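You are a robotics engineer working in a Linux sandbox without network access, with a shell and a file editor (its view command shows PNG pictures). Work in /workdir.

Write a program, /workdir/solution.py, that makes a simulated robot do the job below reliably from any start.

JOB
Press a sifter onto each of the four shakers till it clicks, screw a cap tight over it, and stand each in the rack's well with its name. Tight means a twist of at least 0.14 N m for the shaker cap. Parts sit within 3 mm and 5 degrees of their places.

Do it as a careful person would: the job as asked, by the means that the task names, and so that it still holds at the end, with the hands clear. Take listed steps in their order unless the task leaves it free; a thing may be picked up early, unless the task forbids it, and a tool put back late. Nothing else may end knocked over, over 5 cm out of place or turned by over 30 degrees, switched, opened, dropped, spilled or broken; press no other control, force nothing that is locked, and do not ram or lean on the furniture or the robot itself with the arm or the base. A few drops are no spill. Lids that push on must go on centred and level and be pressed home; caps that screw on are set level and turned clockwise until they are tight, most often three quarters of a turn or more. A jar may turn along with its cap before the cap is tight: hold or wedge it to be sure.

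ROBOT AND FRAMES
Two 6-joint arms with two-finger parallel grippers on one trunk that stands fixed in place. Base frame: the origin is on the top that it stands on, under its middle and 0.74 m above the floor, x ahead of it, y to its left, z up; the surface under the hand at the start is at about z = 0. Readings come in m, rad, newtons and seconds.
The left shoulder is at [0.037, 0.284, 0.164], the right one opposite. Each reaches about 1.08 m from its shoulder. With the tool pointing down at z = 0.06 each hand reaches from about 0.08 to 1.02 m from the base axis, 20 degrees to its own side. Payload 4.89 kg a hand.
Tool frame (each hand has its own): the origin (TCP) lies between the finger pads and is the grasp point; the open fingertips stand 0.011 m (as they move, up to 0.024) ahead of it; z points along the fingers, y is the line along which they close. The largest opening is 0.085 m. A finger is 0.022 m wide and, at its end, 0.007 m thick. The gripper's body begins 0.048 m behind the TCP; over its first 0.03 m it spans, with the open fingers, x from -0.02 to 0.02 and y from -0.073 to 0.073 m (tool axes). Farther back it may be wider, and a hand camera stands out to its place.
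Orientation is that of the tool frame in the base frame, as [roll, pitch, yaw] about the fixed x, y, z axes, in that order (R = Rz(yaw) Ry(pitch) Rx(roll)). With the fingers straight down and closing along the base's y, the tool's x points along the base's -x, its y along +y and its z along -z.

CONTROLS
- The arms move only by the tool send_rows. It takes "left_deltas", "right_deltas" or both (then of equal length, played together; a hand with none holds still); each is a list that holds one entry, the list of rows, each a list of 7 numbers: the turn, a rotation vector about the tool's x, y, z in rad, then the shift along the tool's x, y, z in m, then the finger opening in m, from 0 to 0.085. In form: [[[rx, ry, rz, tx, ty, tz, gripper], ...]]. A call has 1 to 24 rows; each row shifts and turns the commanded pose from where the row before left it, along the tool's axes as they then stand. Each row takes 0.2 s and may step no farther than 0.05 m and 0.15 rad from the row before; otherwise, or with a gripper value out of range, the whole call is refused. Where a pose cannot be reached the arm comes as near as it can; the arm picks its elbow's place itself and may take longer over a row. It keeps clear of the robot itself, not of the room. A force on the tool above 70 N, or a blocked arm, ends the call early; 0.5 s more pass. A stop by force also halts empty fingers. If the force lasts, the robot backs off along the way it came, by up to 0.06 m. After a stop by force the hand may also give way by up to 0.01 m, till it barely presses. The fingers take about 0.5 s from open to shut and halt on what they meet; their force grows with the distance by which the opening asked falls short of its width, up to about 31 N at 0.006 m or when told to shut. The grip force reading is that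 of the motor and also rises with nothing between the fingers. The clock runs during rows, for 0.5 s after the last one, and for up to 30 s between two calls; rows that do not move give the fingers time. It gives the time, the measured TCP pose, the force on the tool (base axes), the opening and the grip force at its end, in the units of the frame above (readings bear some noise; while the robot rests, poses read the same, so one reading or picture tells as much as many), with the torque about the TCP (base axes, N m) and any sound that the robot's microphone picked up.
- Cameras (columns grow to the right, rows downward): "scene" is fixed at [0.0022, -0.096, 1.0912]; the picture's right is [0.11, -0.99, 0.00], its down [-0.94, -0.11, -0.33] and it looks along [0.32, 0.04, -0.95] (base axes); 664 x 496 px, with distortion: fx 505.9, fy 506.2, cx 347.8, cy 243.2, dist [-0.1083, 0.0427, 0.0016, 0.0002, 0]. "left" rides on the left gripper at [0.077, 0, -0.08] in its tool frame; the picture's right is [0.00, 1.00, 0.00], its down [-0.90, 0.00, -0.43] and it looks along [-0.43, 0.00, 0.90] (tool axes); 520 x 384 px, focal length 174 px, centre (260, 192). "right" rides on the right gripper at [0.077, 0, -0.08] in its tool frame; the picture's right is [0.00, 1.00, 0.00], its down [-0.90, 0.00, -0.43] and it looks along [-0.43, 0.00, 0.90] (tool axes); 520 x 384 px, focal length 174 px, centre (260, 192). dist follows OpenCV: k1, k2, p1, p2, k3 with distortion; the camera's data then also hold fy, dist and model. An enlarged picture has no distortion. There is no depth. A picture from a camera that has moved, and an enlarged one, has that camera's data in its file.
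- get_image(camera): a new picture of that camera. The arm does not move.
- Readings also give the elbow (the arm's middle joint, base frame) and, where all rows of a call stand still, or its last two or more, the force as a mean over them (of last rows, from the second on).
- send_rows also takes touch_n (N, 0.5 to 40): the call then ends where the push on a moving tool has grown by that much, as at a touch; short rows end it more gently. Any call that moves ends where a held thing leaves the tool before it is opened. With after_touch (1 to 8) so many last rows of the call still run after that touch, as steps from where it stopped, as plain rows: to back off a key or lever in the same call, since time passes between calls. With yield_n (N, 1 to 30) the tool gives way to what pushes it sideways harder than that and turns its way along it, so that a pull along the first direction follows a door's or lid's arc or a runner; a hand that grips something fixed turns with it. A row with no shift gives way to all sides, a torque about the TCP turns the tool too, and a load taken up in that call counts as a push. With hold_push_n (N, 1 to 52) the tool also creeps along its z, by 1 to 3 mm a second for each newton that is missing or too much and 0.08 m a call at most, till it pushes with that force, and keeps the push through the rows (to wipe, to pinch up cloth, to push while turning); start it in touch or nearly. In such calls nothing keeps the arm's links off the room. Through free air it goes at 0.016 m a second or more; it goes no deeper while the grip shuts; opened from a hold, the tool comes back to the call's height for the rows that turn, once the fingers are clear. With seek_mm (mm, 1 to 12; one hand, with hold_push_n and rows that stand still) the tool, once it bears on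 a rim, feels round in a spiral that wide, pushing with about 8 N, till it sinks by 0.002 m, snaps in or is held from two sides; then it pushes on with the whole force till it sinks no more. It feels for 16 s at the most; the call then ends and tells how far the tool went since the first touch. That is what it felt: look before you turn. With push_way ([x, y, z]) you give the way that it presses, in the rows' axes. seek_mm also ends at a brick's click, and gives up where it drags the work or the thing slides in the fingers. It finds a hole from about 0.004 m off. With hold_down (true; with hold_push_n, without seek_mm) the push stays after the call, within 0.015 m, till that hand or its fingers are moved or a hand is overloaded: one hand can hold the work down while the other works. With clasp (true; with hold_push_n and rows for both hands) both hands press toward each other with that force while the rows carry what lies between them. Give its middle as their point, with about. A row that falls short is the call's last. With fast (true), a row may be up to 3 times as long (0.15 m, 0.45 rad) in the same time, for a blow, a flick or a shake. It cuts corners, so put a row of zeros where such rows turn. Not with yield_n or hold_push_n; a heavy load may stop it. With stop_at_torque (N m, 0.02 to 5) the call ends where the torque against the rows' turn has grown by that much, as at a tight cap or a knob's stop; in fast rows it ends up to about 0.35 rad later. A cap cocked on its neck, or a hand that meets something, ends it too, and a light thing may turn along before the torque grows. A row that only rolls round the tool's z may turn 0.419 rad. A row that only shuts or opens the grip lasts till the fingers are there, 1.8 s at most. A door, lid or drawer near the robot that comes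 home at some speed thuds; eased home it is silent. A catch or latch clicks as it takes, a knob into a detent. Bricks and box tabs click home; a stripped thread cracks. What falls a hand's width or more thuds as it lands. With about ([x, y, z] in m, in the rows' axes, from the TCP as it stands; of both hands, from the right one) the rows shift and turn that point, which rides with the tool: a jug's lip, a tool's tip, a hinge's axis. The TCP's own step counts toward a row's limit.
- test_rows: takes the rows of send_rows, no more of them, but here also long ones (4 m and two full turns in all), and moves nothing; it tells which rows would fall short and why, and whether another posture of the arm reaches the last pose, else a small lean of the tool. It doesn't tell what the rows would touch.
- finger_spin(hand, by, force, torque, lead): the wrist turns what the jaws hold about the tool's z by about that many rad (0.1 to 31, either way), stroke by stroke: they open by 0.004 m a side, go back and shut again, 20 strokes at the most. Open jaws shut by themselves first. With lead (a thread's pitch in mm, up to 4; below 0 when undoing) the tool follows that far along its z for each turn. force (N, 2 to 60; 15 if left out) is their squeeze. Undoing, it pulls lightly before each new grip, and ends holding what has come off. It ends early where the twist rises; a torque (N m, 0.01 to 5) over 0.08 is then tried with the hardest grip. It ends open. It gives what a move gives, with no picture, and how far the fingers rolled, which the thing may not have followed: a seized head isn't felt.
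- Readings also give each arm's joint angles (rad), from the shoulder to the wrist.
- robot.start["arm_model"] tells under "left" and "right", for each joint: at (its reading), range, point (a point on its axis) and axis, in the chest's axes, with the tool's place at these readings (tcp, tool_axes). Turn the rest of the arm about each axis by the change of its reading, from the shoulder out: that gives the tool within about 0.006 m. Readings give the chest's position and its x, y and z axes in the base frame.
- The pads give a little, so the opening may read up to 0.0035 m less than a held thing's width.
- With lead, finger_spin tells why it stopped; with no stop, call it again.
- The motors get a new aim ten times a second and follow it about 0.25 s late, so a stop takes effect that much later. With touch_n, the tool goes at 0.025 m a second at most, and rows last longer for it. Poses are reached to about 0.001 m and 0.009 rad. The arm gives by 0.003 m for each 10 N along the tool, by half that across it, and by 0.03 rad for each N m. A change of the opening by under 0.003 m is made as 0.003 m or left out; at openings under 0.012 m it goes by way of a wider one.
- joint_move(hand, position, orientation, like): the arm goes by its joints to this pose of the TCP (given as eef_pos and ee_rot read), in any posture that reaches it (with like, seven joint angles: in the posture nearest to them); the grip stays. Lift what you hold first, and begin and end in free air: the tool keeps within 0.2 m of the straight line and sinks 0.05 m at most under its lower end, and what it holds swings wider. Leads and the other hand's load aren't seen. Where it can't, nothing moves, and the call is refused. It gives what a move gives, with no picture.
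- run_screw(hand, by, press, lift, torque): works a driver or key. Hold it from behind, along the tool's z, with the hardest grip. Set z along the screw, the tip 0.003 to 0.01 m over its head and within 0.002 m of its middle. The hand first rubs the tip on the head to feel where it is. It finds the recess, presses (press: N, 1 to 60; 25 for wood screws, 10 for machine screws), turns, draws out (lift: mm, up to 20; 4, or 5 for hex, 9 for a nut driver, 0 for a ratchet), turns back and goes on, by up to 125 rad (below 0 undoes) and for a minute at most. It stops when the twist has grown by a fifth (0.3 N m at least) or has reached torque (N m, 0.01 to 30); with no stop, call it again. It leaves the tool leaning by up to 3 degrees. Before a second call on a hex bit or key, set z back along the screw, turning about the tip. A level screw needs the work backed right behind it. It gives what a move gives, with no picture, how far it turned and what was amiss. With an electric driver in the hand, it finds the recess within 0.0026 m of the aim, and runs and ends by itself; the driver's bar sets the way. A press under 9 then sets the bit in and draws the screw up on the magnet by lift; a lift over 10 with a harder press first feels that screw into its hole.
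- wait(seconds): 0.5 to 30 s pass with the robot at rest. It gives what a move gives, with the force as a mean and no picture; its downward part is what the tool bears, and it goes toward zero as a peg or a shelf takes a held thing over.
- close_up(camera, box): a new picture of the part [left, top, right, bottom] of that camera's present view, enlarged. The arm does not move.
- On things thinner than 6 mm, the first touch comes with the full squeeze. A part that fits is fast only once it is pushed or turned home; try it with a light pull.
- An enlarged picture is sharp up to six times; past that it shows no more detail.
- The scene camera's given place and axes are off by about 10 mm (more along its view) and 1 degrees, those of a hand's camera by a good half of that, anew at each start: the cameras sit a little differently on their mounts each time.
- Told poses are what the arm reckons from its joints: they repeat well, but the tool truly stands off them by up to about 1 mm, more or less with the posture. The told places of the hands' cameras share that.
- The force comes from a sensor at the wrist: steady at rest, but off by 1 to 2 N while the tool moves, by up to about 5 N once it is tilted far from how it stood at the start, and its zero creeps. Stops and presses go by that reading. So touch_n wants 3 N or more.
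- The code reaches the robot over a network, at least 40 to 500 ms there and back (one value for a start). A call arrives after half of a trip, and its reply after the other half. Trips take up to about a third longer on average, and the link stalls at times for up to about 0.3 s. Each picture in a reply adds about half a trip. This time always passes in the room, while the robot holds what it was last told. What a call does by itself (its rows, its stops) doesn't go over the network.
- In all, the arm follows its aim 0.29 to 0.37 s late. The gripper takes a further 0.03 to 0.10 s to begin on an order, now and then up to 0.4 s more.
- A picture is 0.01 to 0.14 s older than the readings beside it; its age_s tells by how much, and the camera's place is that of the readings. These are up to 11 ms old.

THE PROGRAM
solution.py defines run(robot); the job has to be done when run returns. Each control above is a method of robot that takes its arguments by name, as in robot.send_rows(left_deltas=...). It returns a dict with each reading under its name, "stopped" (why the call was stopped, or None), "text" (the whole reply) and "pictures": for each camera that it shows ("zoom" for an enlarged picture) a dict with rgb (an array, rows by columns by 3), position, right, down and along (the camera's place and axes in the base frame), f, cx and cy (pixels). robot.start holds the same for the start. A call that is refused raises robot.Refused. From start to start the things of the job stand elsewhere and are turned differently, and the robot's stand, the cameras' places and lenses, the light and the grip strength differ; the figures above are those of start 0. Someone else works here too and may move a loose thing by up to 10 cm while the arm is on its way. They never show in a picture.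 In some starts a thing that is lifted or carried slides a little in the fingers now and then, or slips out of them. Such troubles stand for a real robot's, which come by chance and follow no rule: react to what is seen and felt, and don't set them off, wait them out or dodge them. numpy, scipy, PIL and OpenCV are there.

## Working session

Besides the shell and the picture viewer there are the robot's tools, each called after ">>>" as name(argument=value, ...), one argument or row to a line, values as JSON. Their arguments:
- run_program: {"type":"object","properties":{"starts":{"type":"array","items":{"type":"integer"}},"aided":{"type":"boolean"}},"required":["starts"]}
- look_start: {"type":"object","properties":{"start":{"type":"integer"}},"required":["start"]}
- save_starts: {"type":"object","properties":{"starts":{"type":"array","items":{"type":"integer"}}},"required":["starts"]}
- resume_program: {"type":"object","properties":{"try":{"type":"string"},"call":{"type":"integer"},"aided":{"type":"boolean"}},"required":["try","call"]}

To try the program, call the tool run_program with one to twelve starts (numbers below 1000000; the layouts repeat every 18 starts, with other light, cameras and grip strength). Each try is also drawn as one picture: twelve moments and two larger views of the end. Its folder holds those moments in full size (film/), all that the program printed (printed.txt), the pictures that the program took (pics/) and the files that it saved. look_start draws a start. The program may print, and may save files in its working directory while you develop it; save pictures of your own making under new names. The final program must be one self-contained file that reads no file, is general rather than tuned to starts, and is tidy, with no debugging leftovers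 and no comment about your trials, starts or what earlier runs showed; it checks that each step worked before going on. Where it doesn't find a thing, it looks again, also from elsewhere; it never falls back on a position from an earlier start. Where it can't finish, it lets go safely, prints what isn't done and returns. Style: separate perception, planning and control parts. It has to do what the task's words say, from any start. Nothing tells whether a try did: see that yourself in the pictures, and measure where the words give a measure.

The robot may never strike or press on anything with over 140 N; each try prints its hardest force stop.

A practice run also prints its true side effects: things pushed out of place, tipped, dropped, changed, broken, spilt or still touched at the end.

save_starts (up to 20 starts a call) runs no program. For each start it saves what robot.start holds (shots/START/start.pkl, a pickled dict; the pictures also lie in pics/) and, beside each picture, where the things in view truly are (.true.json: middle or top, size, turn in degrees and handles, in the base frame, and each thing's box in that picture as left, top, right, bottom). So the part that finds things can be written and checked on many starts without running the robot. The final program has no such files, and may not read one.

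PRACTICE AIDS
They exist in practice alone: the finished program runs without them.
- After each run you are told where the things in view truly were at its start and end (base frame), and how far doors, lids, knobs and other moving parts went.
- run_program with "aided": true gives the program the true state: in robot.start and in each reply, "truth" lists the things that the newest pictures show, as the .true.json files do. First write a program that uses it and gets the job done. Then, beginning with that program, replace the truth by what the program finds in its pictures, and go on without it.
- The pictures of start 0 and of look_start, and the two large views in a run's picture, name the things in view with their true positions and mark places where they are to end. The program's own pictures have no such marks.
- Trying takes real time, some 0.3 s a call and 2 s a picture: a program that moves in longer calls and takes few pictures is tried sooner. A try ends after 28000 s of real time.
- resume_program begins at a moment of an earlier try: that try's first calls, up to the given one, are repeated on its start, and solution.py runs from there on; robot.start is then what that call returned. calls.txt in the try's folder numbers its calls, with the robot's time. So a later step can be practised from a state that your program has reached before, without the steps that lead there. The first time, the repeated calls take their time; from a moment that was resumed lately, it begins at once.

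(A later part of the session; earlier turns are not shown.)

>>> run_program(
  starts=[58,59,60,61,62,63,64,65,66,67,68,69],
)

```text
start 58: the program ran to its end; ended at 2915 s after 1384 calls; force stops 0; side effects: none; picture: runs/026_start58/film.png
truly, at the start (base frame, m): shaker rack middle [0.322, 0.001, 0.014], turned -93.0 degrees; salt shaker middle [0.229, -0.386, 0.05], turned -174.0 degrees; garlic shaker middle [0.299, -0.235, 0.05], turned -100.0 degrees; cayenne shaker middle [0.462, 0.182, 0.04], turned -127.0 degrees; sifter middle [0.46, -0.396, 0.015], turned -69.0 degrees; shaker cap middle [0.506, -0.387, 0.018], turned 68.0 degrees; shaker cap middle [0.163, 0.125, 0.012], turned 172.0 degrees; sifter middle [0.234, -0.202, 0.015], turned 82.0 degrees; shaker cap middle [0.441, -0.011, 0.012], turned 135.0 degrees; sifter middle [0.533, 0.334, 0.014], turned 26.0 degrees; shaker cap middle [0.534, 0.386, 0.022], turned 138.0 degrees; leaflet middle [0.605, 0.04, 0.133], turned -90.0 degrees; green board middle [0.382, 0.367, 0.005], turned -108.0 degrees
truly, at the end (base frame, m): shaker rack middle [0.322, 0.0, 0.014], turned -93.0 degrees; salt shaker middle [0.209, 0.003, 0.04], turned -113.0 degrees; pepper shaker middle [0.333, 0.031, 0.048], turned -13.0 degrees; garlic shaker middle [0.33, -0.031, 0.048], turned -135.0 degrees; cayenne shaker middle [0.124, -0.108, 0.022], turned 102.0 degrees; shaker cap middle [0.209, 0.003, 0.074], turned -46.0 degrees; shaker cap middle [0.333, 0.031, 0.082], turned -54.0 degrees; shaker cap middle [0.091, -0.115, 0.022], turned -78.0 degrees; sifter middle [0.33, -0.031, 0.085], turned -85.0 degrees; shaker cap middle [0.33, -0.031, 0.082], turned -149.0 degrees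; green board middle [0.382, 0.367, 0.005], turned -108.0 degrees; green board middle [0.339, -0.286, 0.005], turned -86.0 degrees
Looking again: the left camera's pictures of the rack do not agree.
The pepper shaker's cap is tight: it took 0.20 N m or more.
Looking again: the salt shaker slipped out of the right hand.
Looking again: the left arm did not arrive (stopped in row 13 (left hand): the force on the tool changed by as
The garlic shaker's cap is tight: it took 0.20 N m or more.
Looking again: the left arm did not arrive (stopped in row 8 (left hand): the force on the tool changed by as 
The cayenne shaker's cap is tight: it took 0.20 N m or more.
Looking again: the cayenne shaker met nothing.
Looking again: the cayenne shaker met nothing.
Looking again: the left arm did not arrive (stopped in row 11 (left hand): the force on the tool changed by as
Looking again: the left arm did not arrive (stopped in row 11 (left hand): the force on the tool changed by as
Looking again: the cayenne shaker met nothing.
Looking again: the cayenne shaker met nothing.
Looking again: the left arm did not arrive (stopped in row 11 (left hand): the force on the tool changed by as
Looking again: the left arm did not arrive (stopped in row 11 (left hand): the force on the tool changed by as
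Looking again: the left arm did not arrive (stopped in row 11 (left hand): the force on the tool changed by as
Looking again: the cayenne shaker slipped out of the left hand.
Not done: the salt shaker: its cap is not tight.
Not done: the cayenne shaker: it was not seen in its well.

start 59: the program ran to its end; ended at 1338 s after 625 calls; force stops 0; side effects: none; picture: runs/026_start59/film.png
truly, at the start (base frame, m): shaker rack middle [0.382, 0.144, 0.014], turned -112.0 degrees; salt shaker middle [0.148, -0.183, 0.022], turned 112.0 degrees; garlic shaker middle [0.439, -0.05, 0.05], turned -124.0 degrees; cayenne shaker middle [0.367, 0.592, 0.05], turned 80.0 degrees; sifter middle [0.556, -0.223, 0.014], turned 93.0 degrees; shaker cap middle [0.178, -0.062, 0.012], turned 6.0 degrees; sifter middle [0.243, 0.021, 0.005], turned 24.0 degrees; shaker cap middle [0.242, 0.185, 0.012], turned -66.0 degrees; sifter middle [0.312, -0.366, 0.012], turned -146.0 degrees; shaker cap middle [0.304, -0.283, 0.022], turned 162.0 degrees; sifter middle [0.222, 0.544, 0.015], turned -123.0 degrees; shaker cap middle [0.211, 0.323, 0.012], turned 83.0 degrees; leaflet middle [0.605, 0.14, 0.133], turned -90.0 degrees; green board middle [0.377, -0.193, 0.005], turned -67.0 degrees; green board middle [0.34, 0.471, 0.005], turned -101.0 degrees
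truly, at the end (base frame, m): shaker rack middle [0.382, 0.144, 0.014], turned -112.0 degrees; salt shaker middle [0.427, 0.228, 0.048], turned -36.0 degrees; pepper shaker middle [0.403, 0.17, 0.048], turned 121.0 degrees; garlic shaker middle [0.379, 0.11, 0.048], turned -155.0 degrees; cayenne shaker middle [0.355, 0.05, 0.048], turned -124.0 degrees; sifter middle [0.403, 0.17, 0.085], turned 59.0 degrees; shaker cap middle [0.355, 0.05, 0.082], turned 76.0 degrees; shaker cap middle [0.403, 0.17, 0.082], turned 12.0 degrees; shaker cap middle [0.379, 0.11, 0.082], turned -58.0 degrees; shaker cap middle [0.427, 0.228, 0.082], turned 15.0 degrees; green board middle [0.34, 0.471, 0.005], turned -101.0 degrees; leaflet middle [0.605, 0.14, 0.133], turned -90.0 degrees; green board middle [0.377, -0.193, 0.005], turned -67.0 degrees
The cayenne shaker's cap is tight: it took 0.20 N m or more.
Looking again: the right hand missed the cap.
The garlic shaker's cap is tight: it took 0.20 N m or more.
Looking again: the pepper shaker slipped out of the left hand.
The pepper shaker's cap is tight: it took 0.20 N m or more.
The salt shaker's cap is tight: it took 0.20 N m or more.
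Done: all four shakers have their sifters, are capped tight and stand in their wells.

start 60: the program ran to its end; ended at 2297 s after 1120 calls; force stops 0; side effects: none; picture: runs/026_start60/film.png
truly, at the start (base frame, m): shaker rack middle [0.35, 0.04, 0.014], turned -90.0 degrees; pepper shaker middle [0.56, 0.346, 0.022], turned -97.0 degrees; garlic shaker middle [0.2, -0.079, 0.04], turned 68.0 degrees; cayenne shaker middle [0.138, 0.286, 0.022], turned 85.0 degrees; sifter middle [0.24, -0.193, 0.015], turned -142.0 degrees; shaker cap middle [0.42, -0.232, 0.022], turned -176.0 degrees; sifter middle [0.478, 0.517, 0.005], turned -112.0 degrees; shaker cap middle [0.222, 0.473, 0.018], turned -137.0 degrees; shaker cap middle [0.337, -0.179, 0.022], turned 100.0 degrees; sifter middle [0.242, 0.295, 0.015], turned -89.0 degrees; shaker cap middle [0.479, 0.452, 0.022], turned -96.0 degrees; leaflet middle [0.605, 0.04, 0.133], turned -90.0 degrees; green board middle [0.35, -0.262, 0.005], turned -79.0 degrees; green board middle [0.354, 0.342, 0.005], turned -97.0 degrees
truly, at the end (base frame, m): shaker rack middle [0.35, 0.04, 0.014], turned -90.0 degrees; salt shaker middle [0.361, 0.136, 0.048], turned -5.0 degrees; pepper shaker middle [0.27, 0.013, 0.036], turned -85.0 degrees; garlic shaker middle [0.36, 0.007, 0.048], turned -17.0 degrees; cayenne shaker middle [0.36, -0.056, 0.048], turned 131.0 degrees; shaker cap middle [0.361, 0.136, 0.082], turned -42.0 degrees; sifter middle [0.361, 0.136, 0.085], turned 82.0 degrees; shaker cap middle [0.36, -0.056, 0.082], turned -61.0 degrees; shaker cap middle [0.36, 0.007, 0.082], turned -161.0 degrees; shaker cap middle [0.298, 0.026, 0.05], turned 89.0 degrees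; green board middle [0.354, 0.342, 0.005], turned -97.0 degrees; green board middle [0.35, -0.262, 0.005], turned -79.0 degrees
The garlic shaker's cap is tight: it took 0.20 N m or more.
The salt shaker's cap is tight: it took 0.20 N m or more.
Looking again: the pepper shaker slipped out of the left hand.
Looking again: no hand can get at the pepper shaker.
Looking again: no hand can get at the pepper shaker.
The cayenne shaker's cap is tight: it took 0.20 N m or more.
Looking again: no hand can get at the pepper shaker.
Looking again: no hand can get at the pepper shaker.
Looking again: no hand can get at the pepper shaker.
Looking again: no hand can get at the pepper shaker.
Looking again: no hand can get at the pepper shaker.
Looking again: no hand can get at the pepper shaker.
Looking again: no hand can get at the pepper shaker.
Looking again: no hand can get at the pepper shaker.
Looking again: no hand can get at the pepper shaker.
Looking again: no hand can get at the pepper shaker.
Looking again: no hand can get at the pepper shaker.
Not done: the pepper shaker: its cap is not tight.

start 61: the program ran to its end; ended at 1223 s after 606 calls; force stops 0; side effects: none; picture: runs/026_start61/film.png
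truly, at the start (base frame, m): shaker rack middle [0.352, 0.023, 0.014], turned -86.0 degrees; salt shaker middle [0.51, -0.295, 0.05], turned 1.0 degrees; pepper shaker middle [0.525, 0.404, 0.05], turned 120.0 degrees; garlic shaker middle [0.538, -0.259, 0.04], turned -99.0 degrees; cayenne shaker middle [0.449, 0.098, 0.04], turned -166.0 degrees; sifter middle [0.456, -0.135, 0.015], turned -136.0 degrees; shaker cap middle [0.29, -0.373, 0.022], turned -19.0 degrees; shaker cap middle [0.253, 0.052, 0.012], turned 162.0 degrees; sifter middle [0.444, -0.242, 0.015], turned -102.0 degrees; shaker cap middle [0.242, -0.039, 0.012], turned 41.0 degrees; sifter middle [0.408, 0.504, 0.005], turned 85.0 degrees; shaker cap middle [0.229, 0.324, 0.022], turned 55.0 degrees; leaflet middle [0.609, 0.009, 0.133], turned -88.0 degrees; green board middle [0.358, -0.273, 0.005], turned -82.0 degrees
truly, at the end (base frame, m): shaker rack middle [0.352, 0.023, 0.014], turned -86.0 degrees; salt shaker middle [0.355, 0.118, 0.048], turned 15.0 degrees; pepper shaker middle [0.36, 0.055, 0.048], turned -29.0 degrees; garlic shaker middle [0.364, -0.01, 0.048], turned -134.0 degrees; cayenne shaker middle [0.368, -0.072, 0.048], turned 109.0 degrees; sifter middle [0.355, 0.118, 0.085], turned -157.0 degrees; shaker cap middle [0.364, -0.01, 0.082], turned 121.0 degrees; shaker cap middle [0.368, -0.072, 0.082], turned -62.0 degrees; sifter middle [0.36, 0.055, 0.085], turned -110.0 degrees; shaker cap middle [0.36, 0.055, 0.082], turned 155.0 degrees; sifter middle [0.368, -0.072, 0.085], turned -65.0 degrees; shaker cap middle [0.355, 0.118, 0.082], turned 136.0 degrees; green board middle [0.369, 0.338, 0.005], turned -103.0 degrees; green board middle [0.358, -0.273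, 0.005], turned -82.0 degrees
The pepper shaker's cap is tight: it took 0.20 N m or more.
The cayenne shaker's cap is tight: it took 0.20 N m or more.
The salt shaker's cap is tight: it took 0.20 N m or more.
Looking again: the garlic shaker is not where it was.
The garlic shaker's cap is tight: it took 0.20 N m or more.
Done: all four shakers have their sifters, are capped tight and stand in their wells.

start 62: the program ran to its end; ended at 1109 s after 556 calls; force stops 0; side effects: none; picture: runs/026_start62/film.png
truly, at the start (base frame, m): shaker rack middle [0.374, 0.048, 0.014], turned -84.0 degrees; salt shaker middle [0.398, -0.313, 0.05], turned -15.0 degrees; pepper shaker middle [0.434, 0.331, 0.05], turned 16.0 degrees; garlic shaker middle [0.163, -0.19, 0.05], turned -150.0 degrees; cayenne shaker middle [0.182, 0.258, 0.05], turned 77.0 degrees; sifter middle [0.269, -0.416, 0.015], turned 20.0 degrees; shaker cap middle [0.379, -0.208, 0.022], turned 4.0 degrees; sifter middle [0.225, 0.099, 0.005], turned 66.0 degrees; sifter middle [0.333, -0.396, 0.015], turned -158.0 degrees; shaker cap middle [0.262, 0.004, 0.012], turned 19.0 degrees; sifter middle [0.51, 0.423, 0.012], turned -157.0 degrees; shaker cap middle [0.385, 0.461, 0.022], turned -46.0 degrees; leaflet middle [0.614, 0.022, 0.133], turned -89.0 degrees; green board middle [0.342, 0.358, 0.005], turned -98.0 degrees; green board middle [0.339, -0.27, 0.005], turned -75.0 degrees
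truly, at the end (base frame, m): shaker rack middle [0.374, 0.048, 0.014], turned -85.0 degrees; salt shaker middle [0.374, 0.144, 0.048], turned -13.0 degrees; pepper shaker middle [0.38, 0.081, 0.048], turned -106.0 degrees; garlic shaker middle [0.386, 0.017, 0.048], turned 174.0 degrees; cayenne shaker middle [0.392, -0.046, 0.048], turned -16.0 degrees; shaker cap middle [0.38, 0.081, 0.082], turned 133.0 degrees; shaker cap middle [0.386, 0.017, 0.082], turned -139.0 degrees; shaker cap middle [0.374, 0.144, 0.082], turned 134.0 degrees; sifter middle [0.374, 0.144, 0.085], turned 76.0 degrees; shaker cap middle [0.392, -0.046, 0.082], turned 3.0 degrees; green board middle [0.342, 0.358, 0.005], turned -98.0 degrees; green board middle [0.339, -0.27, 0.005], turned -75.0 degrees
The cayenne shaker's cap is tight: it took 0.20 N m or more.
The salt shaker's cap is tight: it took 0.20 N m or more.
The pepper shaker's cap is tight: it took 0.20 N m or more.
The garlic shaker's cap is tight: it took 0.20 N m or more.
Done: all four shakers have their sifters, are capped tight and stand in their wells.

start 63: the program ran to its end; ended at 1155 s after 585 calls; force stops 0; side effects: none; picture: runs/026_start63/film.png
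truly, at the start (base frame, m): shaker rack middle [0.37, -0.037, 0.014], turned -76.0 degrees; salt shaker middle [0.435, -0.288, 0.05], turned -114.0 degrees; pepper shaker middle [0.232, -0.113, 0.04], turned 139.0 degrees; garlic shaker middle [0.203, -0.451, 0.04], turned -9.0 degrees; cayenne shaker middle [0.463, 0.214, 0.05], turned -82.0 degrees; sifter middle [0.36, -0.47, 0.015], turned -84.0 degrees; shaker cap middle [0.249, -0.263, 0.012], turned 161.0 degrees; sifter middle [0.525, 0.32, 0.012], turned 85.0 degrees; shaker cap middle [0.427, 0.323, 0.022], turned 136.0 degrees; sifter middle [0.199, -0.35, 0.013], turned -85.0 degrees; shaker cap middle [0.545, -0.338, 0.012], turned 35.0 degrees; shaker cap middle [0.266, 0.439, 0.017], turned -136.0 degrees; leaflet middle [0.604, -0.046, 0.133], turned -91.0 degrees; green board middle [0.372, -0.387, 0.005], turned -75.0 degrees
truly, at the end (base frame, m): shaker rack middle [0.37, -0.037, 0.014], turned -76.0 degrees; salt shaker middle [0.355, 0.058, 0.048], turned -114.0 degrees; pepper shaker middle [0.372, -0.004, 0.048], turned -83.0 degrees; garlic shaker middle [0.387, -0.067, 0.048], turned -10.0 degrees; cayenne shaker middle [0.402, -0.128, 0.048], turned 169.0 degrees; sifter middle [0.355, 0.058, 0.085], turned -38.0 degrees; shaker cap middle [0.387, -0.067, 0.082], turned 13.0 degrees; sifter middle [0.402, -0.128, 0.085], turned -30.0 degrees; shaker cap middle [0.355, 0.058, 0.082], turned -130.0 degrees; shaker cap middle [0.372, -0.004, 0.082], turned -6.0 degrees; shaker cap middle [0.402, -0.128, 0.082], turned 81.0 degrees; green board middle [0.372, -0.387, 0.005], turned -75.0 degrees; green board middle [0.356, 0.276, 0.005], turned -100.0 degrees
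The salt shaker's cap is tight: it took 0.20 N m or more.
The cayenne shaker's cap is tight: it took 0.20 N m or more.
Looking again: the pepper shaker slipped out of the right hand.
The pepper shaker's cap is tight: it took 0.20 N m or more.
Looking again: the right arm did not arrive (stopped in row 18 (right hand): the force on the tool changed by 
The garlic shaker's cap is tight: it took 0.20 N m or more.
Done: all four shakers have their sifters, are capped tight and stand in their wells.

start 64: the program ran to its end; ended at 1101 s after 583 calls; force stops 0; side effects: none; picture: runs/026_start64/film.png
truly, at the start (base frame, m): shaker rack middle [0.35, 0.09, 0.014], turned -90.0 degrees; salt shaker middle [0.496, -0.159, 0.05], turned 116.0 degrees; garlic shaker middle [0.375, -0.397, 0.022], turned -169.0 degrees; cayenne shaker middle [0.439, 0.471, 0.05], turned 92.0 degrees; sifter middle [0.242, -0.277, 0.015], turned -71.0 degrees; shaker cap middle [0.231, -0.013, 0.012], turned 40.0 degrees; sifter middle [0.412, 0.34, 0.015], turned -61.0 degrees; shaker cap middle [0.218, 0.146, 0.012], turned 171.0 degrees; sifter middle [0.064, -0.089, 0.005], turned 80.0 degrees; shaker cap middle [0.26, 0.061, 0.012], turned 2.0 degrees; sifter middle [0.262, 0.367, 0.015], turned 160.0 degrees; shaker cap middle [0.201, 0.278, 0.022], turned 81.0 degrees; leaflet middle [0.605, 0.09, 0.133], turned -90.0 degrees; green board middle [0.369, -0.205, 0.005], turned -78.0 degrees; green board middle [0.333, 0.376, 0.005], turned -94.0 degrees
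truly, at the end (base frame, m): shaker rack middle [0.35, 0.09, 0.014], turned -90.0 degrees; salt shaker middle [0.36, 0.185, 0.048], turned 92.0 degrees; pepper shaker middle [0.36, 0.122, 0.048], turned 106.0 degrees; garlic shaker middle [0.36, 0.057, 0.048], turned -51.0 degrees; cayenne shaker middle [0.36, -0.006, 0.048], turned -30.0 degrees; shaker cap middle [0.36, 0.185, 0.082], turned 144.0 degrees; sifter middle [0.36, -0.006, 0.085], turned -174.0 degrees; shaker cap middle [0.36, -0.006, 0.082], turned -63.0 degrees; shaker cap middle [0.36, 0.057, 0.082], turned 100.0 degrees; shaker cap middle [0.36, 0.122, 0.082], turned -178.0 degrees; green board middle [0.333, 0.376, 0.005], turned -94.0 degrees; green board middle [0.369, -0.205, 0.005], turned -78.0 degrees; leaflet middle [0.605, 0.09, 0.133], turned -90.0 degrees
The cayenne shaker's cap is tight: it took 0.20 N m or more.
The salt shaker's cap is tight: it took 0.20 N m or more.
The garlic shaker's cap is tight: it took 0.20 N m or more.
The pepper shaker's cap is tight: it took 0.20 N m or more.
Done: all four shakers have their sifters, are capped tight and stand in their wells.

start 65: the program ran to its end; ended at 1082 s after 546 calls; force stops 0; side effects: none; picture: runs/026_start65/film.png
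truly, at the start (base frame, m): shaker rack middle [0.35, 0.04, 0.014], turned -90.0 degrees; salt shaker middle [0.474, -0.29, 0.05], turned 161.0 degrees; pepper shaker middle [0.426, 0.254, 0.05], turned 23.0 degrees; garlic shaker middle [0.37, -0.158, 0.05], turned -121.0 degrees; cayenne shaker middle [0.227, 0.264, 0.05], turned -6.0 degrees; sifter middle [0.165, -0.064, 0.005], turned 22.0 degrees; shaker cap middle [0.289, -0.421, 0.022], turned -147.0 degrees; sifter middle [0.519, 0.404, 0.013], turned -173.0 degrees; shaker cap middle [0.263, 0.001, 0.012], turned -75.0 degrees; sifter middle [0.258, -0.222, 0.015], turned -42.0 degrees; shaker cap middle [0.467, 0.09, 0.012], turned 178.0 degrees; sifter middle [0.155, 0.321, 0.005], turned 177.0 degrees; shaker cap middle [0.259, 0.457, 0.022], turned -130.0 degrees; leaflet middle [0.605, 0.04, 0.133], turned -90.0 degrees; green board middle [0.347, 0.341, 0.005], turned -101.0 degrees; green board middle [0.327, -0.281, 0.005], turned -72.0 degrees
truly, at the end (base frame, m): shaker rack middle [0.35, 0.04, 0.014], turned -90.0 degrees; salt shaker middle [0.359, 0.135, 0.048], turned 180.0 degrees; pepper shaker middle [0.359, 0.072, 0.048], turned -97.0 degrees; garlic shaker middle [0.359, 0.008, 0.048], turned -149.0 degrees; cayenne shaker middle [0.36, -0.056, 0.048], turned -149.0 degrees; shaker cap middle [0.359, 0.072, 0.082], turned 34.0 degrees; sifter middle [0.359, 0.072, 0.085], turned 46.0 degrees; shaker cap middle [0.36, -0.056, 0.082], turned 38.0 degrees; shaker cap middle [0.359, 0.008, 0.082], turned -71.0 degrees; shaker cap middle [0.359, 0.135, 0.082], turned 161.0 degrees; green board middle [0.347, 0.341, 0.005], turned -101.0 degrees; green board middle [0.327, -0.281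, 0.005], turned -72.0 degrees
The cayenne shaker's cap is tight: it took 0.20 N m or more.
The garlic shaker's cap is tight: it took 0.20 N m or more.
The pepper shaker's cap is tight: it took 0.20 N m or more.
The salt shaker's cap is tight: it took 0.20 N m or more.
Done: all four shakers have their sifters, are capped tight and stand in their wells.

start 66: the program ran to its end; ended at 1142 s after 545 calls; force stops 0; side effects: none; picture: runs/026_start66/film.png
truly, at the start (base frame, m): shaker rack middle [0.345, -0.011, 0.014], turned -89.0 degrees; salt shaker middle [0.385, -0.486, 0.04], turned -87.0 degrees; pepper shaker middle [0.243, 0.089, 0.04], turned -83.0 degrees; garlic shaker middle [0.474, -0.246, 0.05], turned 19.0 degrees; cayenne shaker middle [0.482, 0.383, 0.05], turned 48.0 degrees; sifter middle [0.279, -0.486, 0.012], turned 79.0 degrees; shaker cap middle [0.551, -0.357, 0.022], turned -135.0 degrees; sifter middle [0.3, 0.199, 0.015], turned 14.0 degrees; shaker cap middle [0.264, 0.382, 0.022], turned 77.0 degrees; sifter middle [0.187, -0.088, 0.005], turned 11.0 degrees; shaker cap middle [0.236, -0.258, 0.022], turned -12.0 degrees; sifter middle [0.147, 0.102, 0.005], turned -171.0 degrees; shaker cap middle [0.549, 0.246, 0.012], turned -75.0 degrees; leaflet middle [0.62, -0.012, 0.133], turned -90.0 degrees; green board middle [0.384, -0.328, 0.005], turned -70.0 degrees; green board middle [0.373, 0.293, 0.005], turned -103.0 degrees
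truly, at the end (base frame, m): shaker rack middle [0.345, -0.011, 0.014], turned -89.0 degrees; salt shaker middle [0.353, 0.084, 0.048], turned -78.0 degrees; pepper shaker middle [0.354, 0.02, 0.048], turned 89.0 degrees; garlic shaker middle [0.355, -0.044, 0.048], turned -37.0 degrees; cayenne shaker middle [0.357, -0.108, 0.048], turned -99.0 degrees; shaker cap middle [0.353, 0.084, 0.082], turned -12.0 degrees; sifter middle [0.355, -0.044, 0.085], turned -119.0 degrees; shaker cap middle [0.357, -0.108, 0.082], turned 130.0 degrees; shaker cap middle [0.354, 0.02, 0.082], turned 5.0 degrees; shaker cap middle [0.355, -0.044, 0.082], turned 28.0 degrees; green board middle [0.384, -0.328, 0.005], turned -70.0 degrees; green board middle [0.383, 0.292, 0.005], turned -102.0 degrees
The salt shaker's cap is tight: it took 0.20 N m or more.
The cayenne shaker's cap is tight: it took 0.20 N m or more.
The garlic shaker's cap is tight: it took 0.20 N m or more.
Looking again: the pepper shaker slipped out of the right hand.
The pepper shaker's cap is tight: it took 0.20 N m or more.
Done: all four shakers have their sifters, are capped tight and stand in their wells.

start 67: the program ran to its end; ended at 1141 s after 612 calls; force stops 0; side effects: none; picture: runs/026_start67/film.png
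truly, at the start (base frame, m): shaker rack middle [0.259, 0.074, 0.014], turned -79.0 degrees; salt shaker middle [0.238, -0.427, 0.022], turned 177.0 degrees; pepper shaker middle [0.389, 0.164, 0.04], turned 153.0 degrees; garlic shaker middle [0.271, -0.148, 0.05], turned 15.0 degrees; cayenne shaker middle [0.502, 0.422, 0.04], turned 140.0 degrees; sifter middle [0.006, 0.108, 0.005], turned -177.0 degrees; shaker cap middle [0.374, -0.195, 0.022], turned 166.0 degrees; shaker cap middle [0.403, 0.302, 0.022], turned -159.0 degrees; sifter middle [0.366, -0.333, 0.015], turned -58.0 degrees; shaker cap middle [0.403, 0.032, 0.012], turned -37.0 degrees; shaker cap middle [0.218, 0.378, 0.022], turned -16.0 degrees; leaflet middle [0.564, 0.118, 0.133], turned -92.0 degrees
truly, at the end (base frame, m): shaker rack middle [0.259, 0.074, 0.014], turned -79.0 degrees; salt shaker middle [0.251, 0.169, 0.048], turned -15.0 degrees; pepper shaker middle [0.263, 0.107, 0.048], turned 78.0 degrees; garlic shaker middle [0.275, 0.045, 0.048], turned -11.0 degrees; cayenne shaker middle [0.286, -0.018, 0.048], turned -2.0 degrees; shaker cap middle [0.263, 0.107, 0.082], turned -80.0 degrees; shaker cap middle [0.286, -0.018, 0.082], turned -82.0 degrees; shaker cap middle [0.275, 0.045, 0.082], turned 68.0 degrees; shaker cap middle [0.251, 0.169, 0.082], turned 108.0 degrees; green board middle [0.32, 0.414, 0.005], turned -99.0 degrees; leaflet middle [0.564, 0.118, 0.133], turned -92.0 degrees; green board middle [0.292, -0.245, 0.005], turned -94.0 degrees
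Looking again: the right arm did not arrive (stopped in row 12 (right hand): the force on the tool changed by 
The cayenne shaker's cap is tight: it took 0.20 N m or more.
The pepper shaker's cap is tight: it took 0.20 N m or more.
The garlic shaker's cap is tight: it took 0.20 N m or more.
The salt shaker's cap is tight: it took 0.20 N m or more.
Done: all four shakers have their sifters, are capped tight and stand in their wells.

start 68: the program ran to its end; ended at 1201 s after 592 calls; force stops 0; side effects: none; picture: runs/026_start68/film.png
truly, at the start (base frame, m): shaker rack middle [0.327, 0.024, 0.014], turned -87.0 degrees; salt shaker middle [0.526, -0.355, 0.05], turned -32.0 degrees; pepper shaker middle [0.47, 0.56, 0.022], turned 3.0 degrees; garlic shaker middle [0.369, -0.469, 0.022], turned 8.0 degrees; cayenne shaker middle [0.202, 0.32, 0.05], turned -6.0 degrees; sifter middle [0.446, -0.152, 0.015], turned 154.0 degrees; shaker cap middle [0.186, -0.199, 0.018], turned 46.0 degrees; sifter middle [0.177, 0.487, 0.011], turned 137.0 degrees; shaker cap middle [0.252, 0.399, 0.022], turned -47.0 degrees; sifter middle [0.145, 0.171, 0.005], turned 76.0 degrees; shaker cap middle [0.206, -0.356, 0.017], turned 38.0 degrees; sifter middle [0.276, 0.206, 0.005], turned 18.0 degrees; shaker cap middle [0.284, 0.525, 0.012], turned -94.0 degrees; leaflet middle [0.615, 0.042, 0.133], turned -91.0 degrees; green board middle [0.364, -0.279, 0.005], turned -82.0 degrees; green board middle [0.34, 0.374, 0.005], turned -91.0 degrees
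truly, at the end (base frame, m): shaker rack middle [0.327, 0.024, 0.014], turned -87.0 degrees; salt shaker middle [0.331, 0.12, 0.048], turned -35.0 degrees; pepper shaker middle [0.335, 0.057, 0.048], turned 62.0 degrees; garlic shaker middle [0.338, -0.007, 0.048], turned 95.0 degrees; cayenne shaker middle [0.341, -0.072, 0.048], turned -157.0 degrees; shaker cap middle [0.331, 0.12, 0.082], turned 132.0 degrees; shaker cap middle [0.341, -0.072, 0.082], turned 10.0 degrees; shaker cap middle [0.335, 0.057, 0.082], turned -168.0 degrees; shaker cap middle [0.338, -0.007, 0.082], turned -84.0 degrees; green board middle [0.34, 0.374, 0.005], turned -91.0 degrees; green board middle [0.364, -0.279, 0.005], turned -82.0 degrees
The cayenne shaker's cap is tight: it took 0.20 N m or more.
The salt shaker's cap is tight: it took 0.20 N m or more.
The garlic shaker's cap is tight: it took 0.20 N m or more.
The pepper shaker's cap is tight: it took 0.20 N m or more.
Done: all four shakers have their sifters, are capped tight and stand in their wells.

start 69: the program ran to its end; ended at 1183 s after 570 calls; force stops 0; side effects: none; picture: runs/026_start69/film.png
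truly, at the start (base frame, m): shaker rack middle [0.337, 0.046, 0.014], turned -93.0 degrees; salt shaker middle [0.198, -0.344, 0.05], turned 134.0 degrees; pepper shaker middle [0.445, 0.1, 0.04], turned 165.0 degrees; garlic shaker middle [0.278, -0.311, 0.05], turned 110.0 degrees; cayenne shaker middle [0.326, 0.524, 0.05], turned -76.0 degrees; shaker cap middle [0.32, -0.164, 0.022], turned -20.0 degrees; sifter middle [0.429, 0.494, 0.013], turned -83.0 degrees; shaker cap middle [0.233, 0.332, 0.022], turned 105.0 degrees; sifter middle [0.451, -0.115, 0.015], turned -170.0 degrees; shaker cap middle [0.477, -0.308, 0.022], turned 15.0 degrees; sifter middle [0.431, 0.254, 0.015], turned 55.0 degrees; shaker cap middle [0.359, 0.434, 0.022], turned -5.0 degrees; leaflet middle [0.617, 0.036, 0.133], turned -90.0 degrees; green board middle [0.337, -0.245, 0.005], turned -84.0 degrees; green board middle [0.367, 0.378, 0.005], turned -112.0 degrees
truly, at the end (base frame, m): shaker rack middle [0.337, 0.046, 0.014], turned -93.0 degrees; salt shaker middle [0.351, 0.141, 0.048], turned 150.0 degrees; pepper shaker middle [0.348, 0.078, 0.048], turned 79.0 degrees; garlic shaker middle [0.345, 0.013, 0.048], turned 104.0 degrees; cayenne shaker middle [0.341, -0.05, 0.048], turned 101.0 degrees; shaker cap middle [0.345, 0.013, 0.082], turned -128.0 degrees; sifter middle [0.348, 0.078, 0.085], turned 34.0 degrees; shaker cap middle [0.348, 0.078, 0.082], turned -145.0 degrees; sifter middle [0.341, -0.05, 0.085], turned 136.0 degrees; shaker cap middle [0.341, -0.05, 0.082], turned 154.0 degrees; sifter middle [0.351, 0.141, 0.085], turned -30.0 degrees; shaker cap middle [0.351, 0.141, 0.082], turned 20.0 degrees; green board middle [0.367, 0.378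, 0.005], turned -112.0 degrees; green board middle [0.337, -0.245, 0.005], turned -84.0 degrees
The salt shaker's cap is tight: it took 0.20 N m or more.
The garlic shaker's cap is tight: it took 0.20 N m or more.
The cayenne shaker's cap is tight: it took 0.20 N m or more.
The pepper shaker's cap is tight: it took 0.20 N m or more.
Done: all four shakers have their sifters, are capped tight and stand in their wells.
```

```bash
cd /workdir; grep -v "screw\|bring\|  held\|\] held" runs/026_start58/log.txt | cut -c1-210 | head -150
```

```text
  [0 t0] == round
  [28 t36] cal [0.0, 0.0, 0.0] [0.0, 0.0, 0.0] misfit inf 8
Looking again: the left camera's pictures of the rack do not agree.
  [28 t36] == round
  [77 t138] cal [2.7, 0.1, -3.2] [0.22, 0.23, -0.37] misfit 0.3 13
  [77 t138] cal [-3.0, 1.0, -0.3] [-0.32, -0.6, 0.41] misfit 0.7 13
  [77 t138] survey True  16 boards 2 table 0.72 0.68 pep(0.223,0.303) cay(0.466,0.182) sal(0.229,-0.387) gar(0.301,-0.235) cap(0.534,0.387) cap(0.508,-0.389) cap(0.442,-0.011) cap(0.163,0.125) sif(0.463,-0.398)
  [77 t138] == assemble pepper shaker
  [79 t165] sees pepper shaker s0.50 [222.6, 302.2, 50.0] shift 0.7 
  [85 t178] seize left pepper shaker gap 0.0437 gf 26.4 lean 0.24
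  [91 t194] touch True pepper shaker foot [210.0, -0.2, 0.4] F [-0.3, -0.5, 0.6]
  [93 t198] == press_sifter pepper
  [96 t207] sees sifter s0.70 [234.2, -202.5, 15.0] shift 1.1 
  [103 t224] seize right sifter gap 0.0381 gf 26.5 lean 0.00
  [107 t229] sees pepper shaker s0.54 [210.0, -1.1, 40.0] shift 1.1 
  [111 t237] touch True sifter foot [210.2, -0.9, 79.4] F [-0.4, 0.5, 0.4]
  [121 t251] sees pepper shaker s0.53 [209.9, -1.0, 40.0] shift 0.1 
  [125 t259] touch True sifter foot [209.8, -0.5, 80.4] F [-0.8, 0.1, 0.0]
  [135 t272] sees pepper shaker s0.53 [209.7, -0.6, 40.0] shift 0.5 
  [142 t289] touch True sifter foot [225.2, -104.9, 2.8] F [-0.3, 0.3, 0.5]
  [146 t294] sees sifter s0.72 [227.6, -104.4, 5.0] shift 2.7 
  [152 t309] seize right sifter gap 0.0381 gf 26.8 lean 0.00
  [156 t314] sees pepper shaker s0.54 [210.1, -0.9, 40.0] shift 0.5 
  [160 t322] touch True sifter foot [209.9, -0.6, 80.0] F [0.4, -0.2, 0.3]
  [162 t325] touch True sifter foot [209.9, -0.9, 76.0] F [-0.6, -1.1, 1.2]
  [171 t338] press False F [-1.1, 1.1, 6.9] tcp 92.8
  [175 t346] touch True None F [0.2, -0.1, 0.8]
  [181 t354] ! heard: snap
  [183 t357] press True F [-0.7, 0.6, 8.2] tcp 105.8
  [184 t359] == start_cap pepper
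  [187 t370] sees cap s0.60 [162.4, 125.4, 11.5] shift 0.8 
  [193 t384] seize left cap gap 0.044 gf 27.0 lean 0.00
  [198 t396] sees pepper shaker s0.52 [211.0, 0.8, 40.0] shift 1.9 
  [205 t413] touch True cap foot [210.9, 0.8, 68.2] F [0.3, -1.0, 0.4]
  [213 t434] seize left cap gap 0.0444 gf 26.6 lean 0.00
  [217 t446] sees pepper shaker s0.00 None
  [217 t446] == tighten left
  [231 t482] seize right pepper shaker gap 0.0437 gf 26.7 lean 1.58
The pepper shaker's cap is tight: it took 0.20 N m or more.
  [239 t498] == stand_in_well left
  [241 t499] rack [325.2, 64.8] []
  [245 t512] touch True pepper shaker foot [333.2, 31.7, 8.5] F [-0.3, -0.5, 0.0]
  [247 t515] == assemble salt shaker
  [250 t526] sees salt shaker s0.48 [228.3, -386.5, 50.0] shift 1.0 
  [256 t539] seize right salt shaker gap 0.0437 gf 27.4 lean 0.24
  [262 t556] touch True salt shaker foot [210.4, -0.0, 2.3] F [0.5, 0.6, -1.1]
  [264 t560] == press_sifter salt
  [266 t565] sees sifter s0.72 [460.5, -396.6, 15.0] shift 2.6 
  [270 t579] seize right sifter gap 0.0377 gf 26.0 lean 0.00
  [274 t586] sees salt shaker s0.46 [210.0, 0.9, 40.0] shift 0.9 
  [281 t600] touch True sifter foot [210.1, 0.5, 73.5] F [0.2, -0.1, 0.4]
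  [288 t610] ! heard: snap
  [290 t613] press True F [-0.4, -0.7, 5.6] tcp 93.4
  [292 t617] == start_cap salt
  [294 t624] sees cap s0.59 [505.4, -387.6, 17.8] shift 3.0 
  [301 t642] seize right cap gap 0.044 gf 26.5 lean 0.00
  [305 t651] sees salt shaker s0.67 [209.9, 1.3, 40.0] shift 0.4 
  [309 t659] touch True cap foot [210.4, 1.5, 82.7] F [0.8, 0.4, 0.1]
  [322 t682] touch True cap foot [211.6, 2.5, 70.4] F [-0.1, 0.3, 0.7]
  [330 t704] seize right cap gap 0.0444 gf 26.6 lean 0.01
  [333 t716] ! stopped in row 5 (right hand): the held thing left the tool; the commanded pose is now the measured one
Looking again: the salt shaker slipped out of the right hand.
  [333 t716] == round
  [361 t753] survey False  16 boards 2 table 0.72 0.68 pepW(0.333,0.032) cay(0.466,0.182) gar(0.300,-0.235) cap(0.534,0.387) cap(0.442,-0.012) cap(0.209,0.024) cap(0.210,0.004) sif(0.213,0.381) sif(0.533,0.335)
  [392 t817] survey False  30 boards 2 table 0.73 0.68 pepW(0.334,0.032) cay(0.469,0.188) gar(0.301,-0.235) cap(0.534,0.387) cap(0.442,-0.011) cap(0.211,0.018) sif(0.214,0.381) sif(0.533,0.335) cpu 125
  [392 t817] survey False T 30 boards 2 table 0.73 0.68 pepW(0.334,0.032) cay(0.469,0.188) gar(0.301,-0.235) cap(0.534,0.387) cap(0.442,-0.011) cap(0.211,0.018) sif(0.214,0.381) sif(0.533,0.335) cpu 146
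  [392 t817] == assemble garlic shaker
  [392 t817] == press_sifter garlic
  [394 t849] sees sifter s0.61 [532.9, 334.3, 13.3] shift 0.4 
  [397 t865] seize left sifter gap 0.0381 gf 26.6 lean 0.24
  [404 t884] touch True sifter foot [178.7, -75.7, -0.0] F [-0.2, -0.1, 0.1]
  [408 t889] sees sifter s0.69 [178.6, -75.2, 5.0] shift 1.4 
  [414 t904] seize left sifter gap 0.0381 gf 26.6 lean 0.01
  [418 t909] sees garlic shaker s0.47 [298.9, -234.4, 50.0] shift 1.9 
  [422 t919] touch True sifter foot [298.5, -234.4, 83.1] F [-0.3, -0.5, 1.6]
  [431 t932] press False F [-1.1, -0.7, 8.4] tcp 103.4
  [436 t942] touch True None F [0.5, -1.0, 1.5]
  [442 t950] ! heard: snap
  [444 t952] press True F [-1.4, -1.0, 9.3] tcp 116.3
  [446 t956] == start_cap garlic
  [448 t962] sees cap s0.41 [209.4, 4.1, 11.5] shift 14.0 
  [450 t965] sees cap s0.40 [209.1, 3.9, 11.5] shift 0.3 
Looking again: the left arm did not arrive (stopped in row 13 (left hand): the force on the tool changed by as much as was asked; the commanded pose now lies on the row's line, as far along as the tool got).
  [452 t974] == round
  [478 t1008] survey False  16 boards 2 table 0.72 0.68 pepW(0.333,0.032) cay(0.469,0.188) gar(0.301,-0.236) cap(0.534,0.387) cap(0.442,-0.011) cap(0.208,0.026) cap(0.210,0.004) sif(0.213,0.381) cpu 181
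  [508 t1072] survey False  30 boards 2 table 0.73 0.68 pepW(0.333,0.032) cay(0.469,0.188) gar(0.301,-0.236) cap(0.534,0.387) cap(0.442,-0.011) cap(0.211,0.018) sif(0.213,0.381) cpu 200
  [508 t1072] survey False T 30 boards 2 table 0.73 0.68 pepW(0.333,0.032) cay(0.469,0.188) gar(0.301,-0.236) cap(0.534,0.387) cap(0.442,-0.011) cap(0.211,0.018) sif(0.213,0.381) cpu 220
  [508 t1072] == assemble garlic shaker
  [508 t1072] == start_cap garlic
  [510 t1104] sees cap s0.60 [533.3, 386.4, 21.5] shift 0.4 
  [515 t1118] seize left cap gap 0.0444 gf 26.8 lean 0.00
  [519 t1127] sees garlic shaker s0.54 [300.0, -235.1, 50.0] shift 1.4 
  [522 t1136] touch True cap foot [300.6, -235.2, 78.6] F [0.5, -0.9, 0.1]
  [530 t1158] seize left cap gap 0.044 gf 26.6 lean 0.00
  [534 t1170] sees garlic shaker s0.07 None
  [534 t1170] == tighten left
  [548 t1207] seize right garlic shaker gap 0.044 gf 26.8 lean 1.57
The garlic shaker's cap is tight: it took 0.20 N m or more.
  [556 t1223] == stand_in_well left
  [558 t1224] rack [325.1, 64.8] []
  [566 t1244] touch True garlic shaker foot [330.3, -31.8, 7.9] F [0.2, -1.2, 1.2]
  [568 t1247] == assemble cayenne shaker
  [570 t1252] sees cayenne shaker s0.44 [461.9, 182.4, 40.0] shift 9.6 
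  [572 t1256] sees cayenne shaker s0.50 [461.9, 182.1, 40.0] shift 0.3 
  [578 t1269] seize left cayenne shaker gap 0.0437 gf 27.1 lean 0.00
  [584 t1286] touch True cayenne shaker foot [179.3, -75.8, 0.8] F [0.7, -1.5, 0.5]
  [586 t1290] == press_sifter cayenne
  [588 t1296] sees sifter s0.62 FLIPPED [213.1, 381.3, 10.6] shift 0.7 
  [595 t1313] seize left sifter gap 0.0381 gf 26.7 lean 0.72
Looking again: the left arm did not arrive (stopped in row 8 (left hand): the force on the tool changed by as much as was asked; the commanded pose now lies on the row's line, as far along as the tool got).
  [601 t1325] == round
  [628 t1360] survey False  16 boards 2 table 0.72 0.68 pepW(0.334,0.032) garW(0.331,-0.032) cay(0.181,-0.076) cap(0.442,-0.011) cap(0.210,0.004) cap(0.203,-0.028) cap(0.180,-0.068) sif(0.677,0.374) sif(0.675,0
  [659 t1421] survey False  30 boards 2 table 0.73 0.68 pepW(0.334,0.032) garW(0.331,-0.032) cay(0.180,-0.076) cap(0.442,-0.011) cap(0.210,0.004) cap(0.205,-0.029) cpu 273
  [659 t1421] survey False T 30 boards 2 table 0.73 0.68 pepW(0.334,0.032) garW(0.331,-0.032) cay(0.180,-0.076) cap(0.442,-0.011) cap(0.210,0.004) cap(0.205,-0.029) cpu 295
  [664 t1468] touch True sifter foot [209.5, 104.9, 0.0] F [1.4, -0.1, 0.7]
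  [666 t1471] == assemble cayenne shaker
  [666 t1471] == press_sifter cayenne
  [668 t1476] sees sifter s0.71 [209.7, 106.7, 5.0] shift 1.7 
  [672 t1488] seize left sifter gap 0.0377 gf 27.0 lean 0.00
  [676 t1493] sees cayenne shaker s0.49 [179.2, -75.1, 40.0] shift 1.3 
  [682 t1506] touch True sifter foot [179.3, -75.1, 73.1] F [-0.2, -0.7, 0.9]
  [688 t1514] ! heard: snap
  [690 t1517] press True F [1.9, 0.4, 4.8] tcp 94.4
  [692 t1520] == start_cap cayenne
  [694 t1546] sees cap s0.57 [441.0, -10.2, 11.5] shift 1.1 
  [700 t1560] seize left cap gap 0.0444 gf 26.5 lean 0.01
  [706 t1576] sees cayenne shaker s0.54 [179.6, -75.5, 40.0] shift 0.5 
  [709 t1585] touch True cap foot [179.5, -76.3, 68.7] F [0.7, -1.3, 0.5]
  [717 t1606] seize left cap gap 0.0444 gf 26.7 lean 0.01
  [722 t1619] sees cayenne shaker s0.12 None
  [722 t1619] == tighten left
  [736 t1656] seize right cayenne shaker gap 0.0437 gf 26.3 lean 1.57
The cayenne shaker's cap is tight: it took 0.20 N m or more.
  [744 t1672] == stand_in_well left
  [746 t1674] rack [325.1, 64.3] []
  [750 t1686] touch False cayenne shaker foot [338.0, 159.6, 3.4] F [0.4, -0.6, -1.4]
Looking again: the cayenne shaker met nothing.
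  [750 t1686] == round
  [778 t1722] survey False  16 boards 2 table 0.72 0.68 pepW(0.334,0.032) garW(0.331,-0.032) cap(0.211,0.018) sif(0.210,0.004) cpu 338
  [808 t1779] survey False  30 boards 2 table 0.72 0.68 pepW(0.334,0.032) garW(0.331,-0.032) cap(0.211,0.018) sif(0.210,0.004) cpu 345
  [808 t1779] survey False T 30 boards 2 table 0.72 0.68 pepW(0.334,0.032) garW(0.331,-0.032) cap(0.211,0.018) sif(0.210,0.004) cpu 347
  [813 t1801] touch True cayenne shaker foot [209.7, -89.8, 0.2] F [0.0, -0.6, 0.2]
  [815 t1805] == assemble cayenne shaker
  [817 t1807] sees cayenne shaker s0.59 [209.3, -88.6, 40.0] shift 1.5 
  [823 t1818] seize left cayenne shaker gap 0.0444 gf 26.5 lean 0.00
  [825 t1820] == stand_in_well left
  [827 t1826] rack [324.8, 63.9] []
  [835 t1845] touch False cayenne shaker foot [339.6, 159.7, 3.1] F [0.5, -1.3, -1.3]
Looking again: the cayenne shaker met nothing.
  [835 t1845] == round
```

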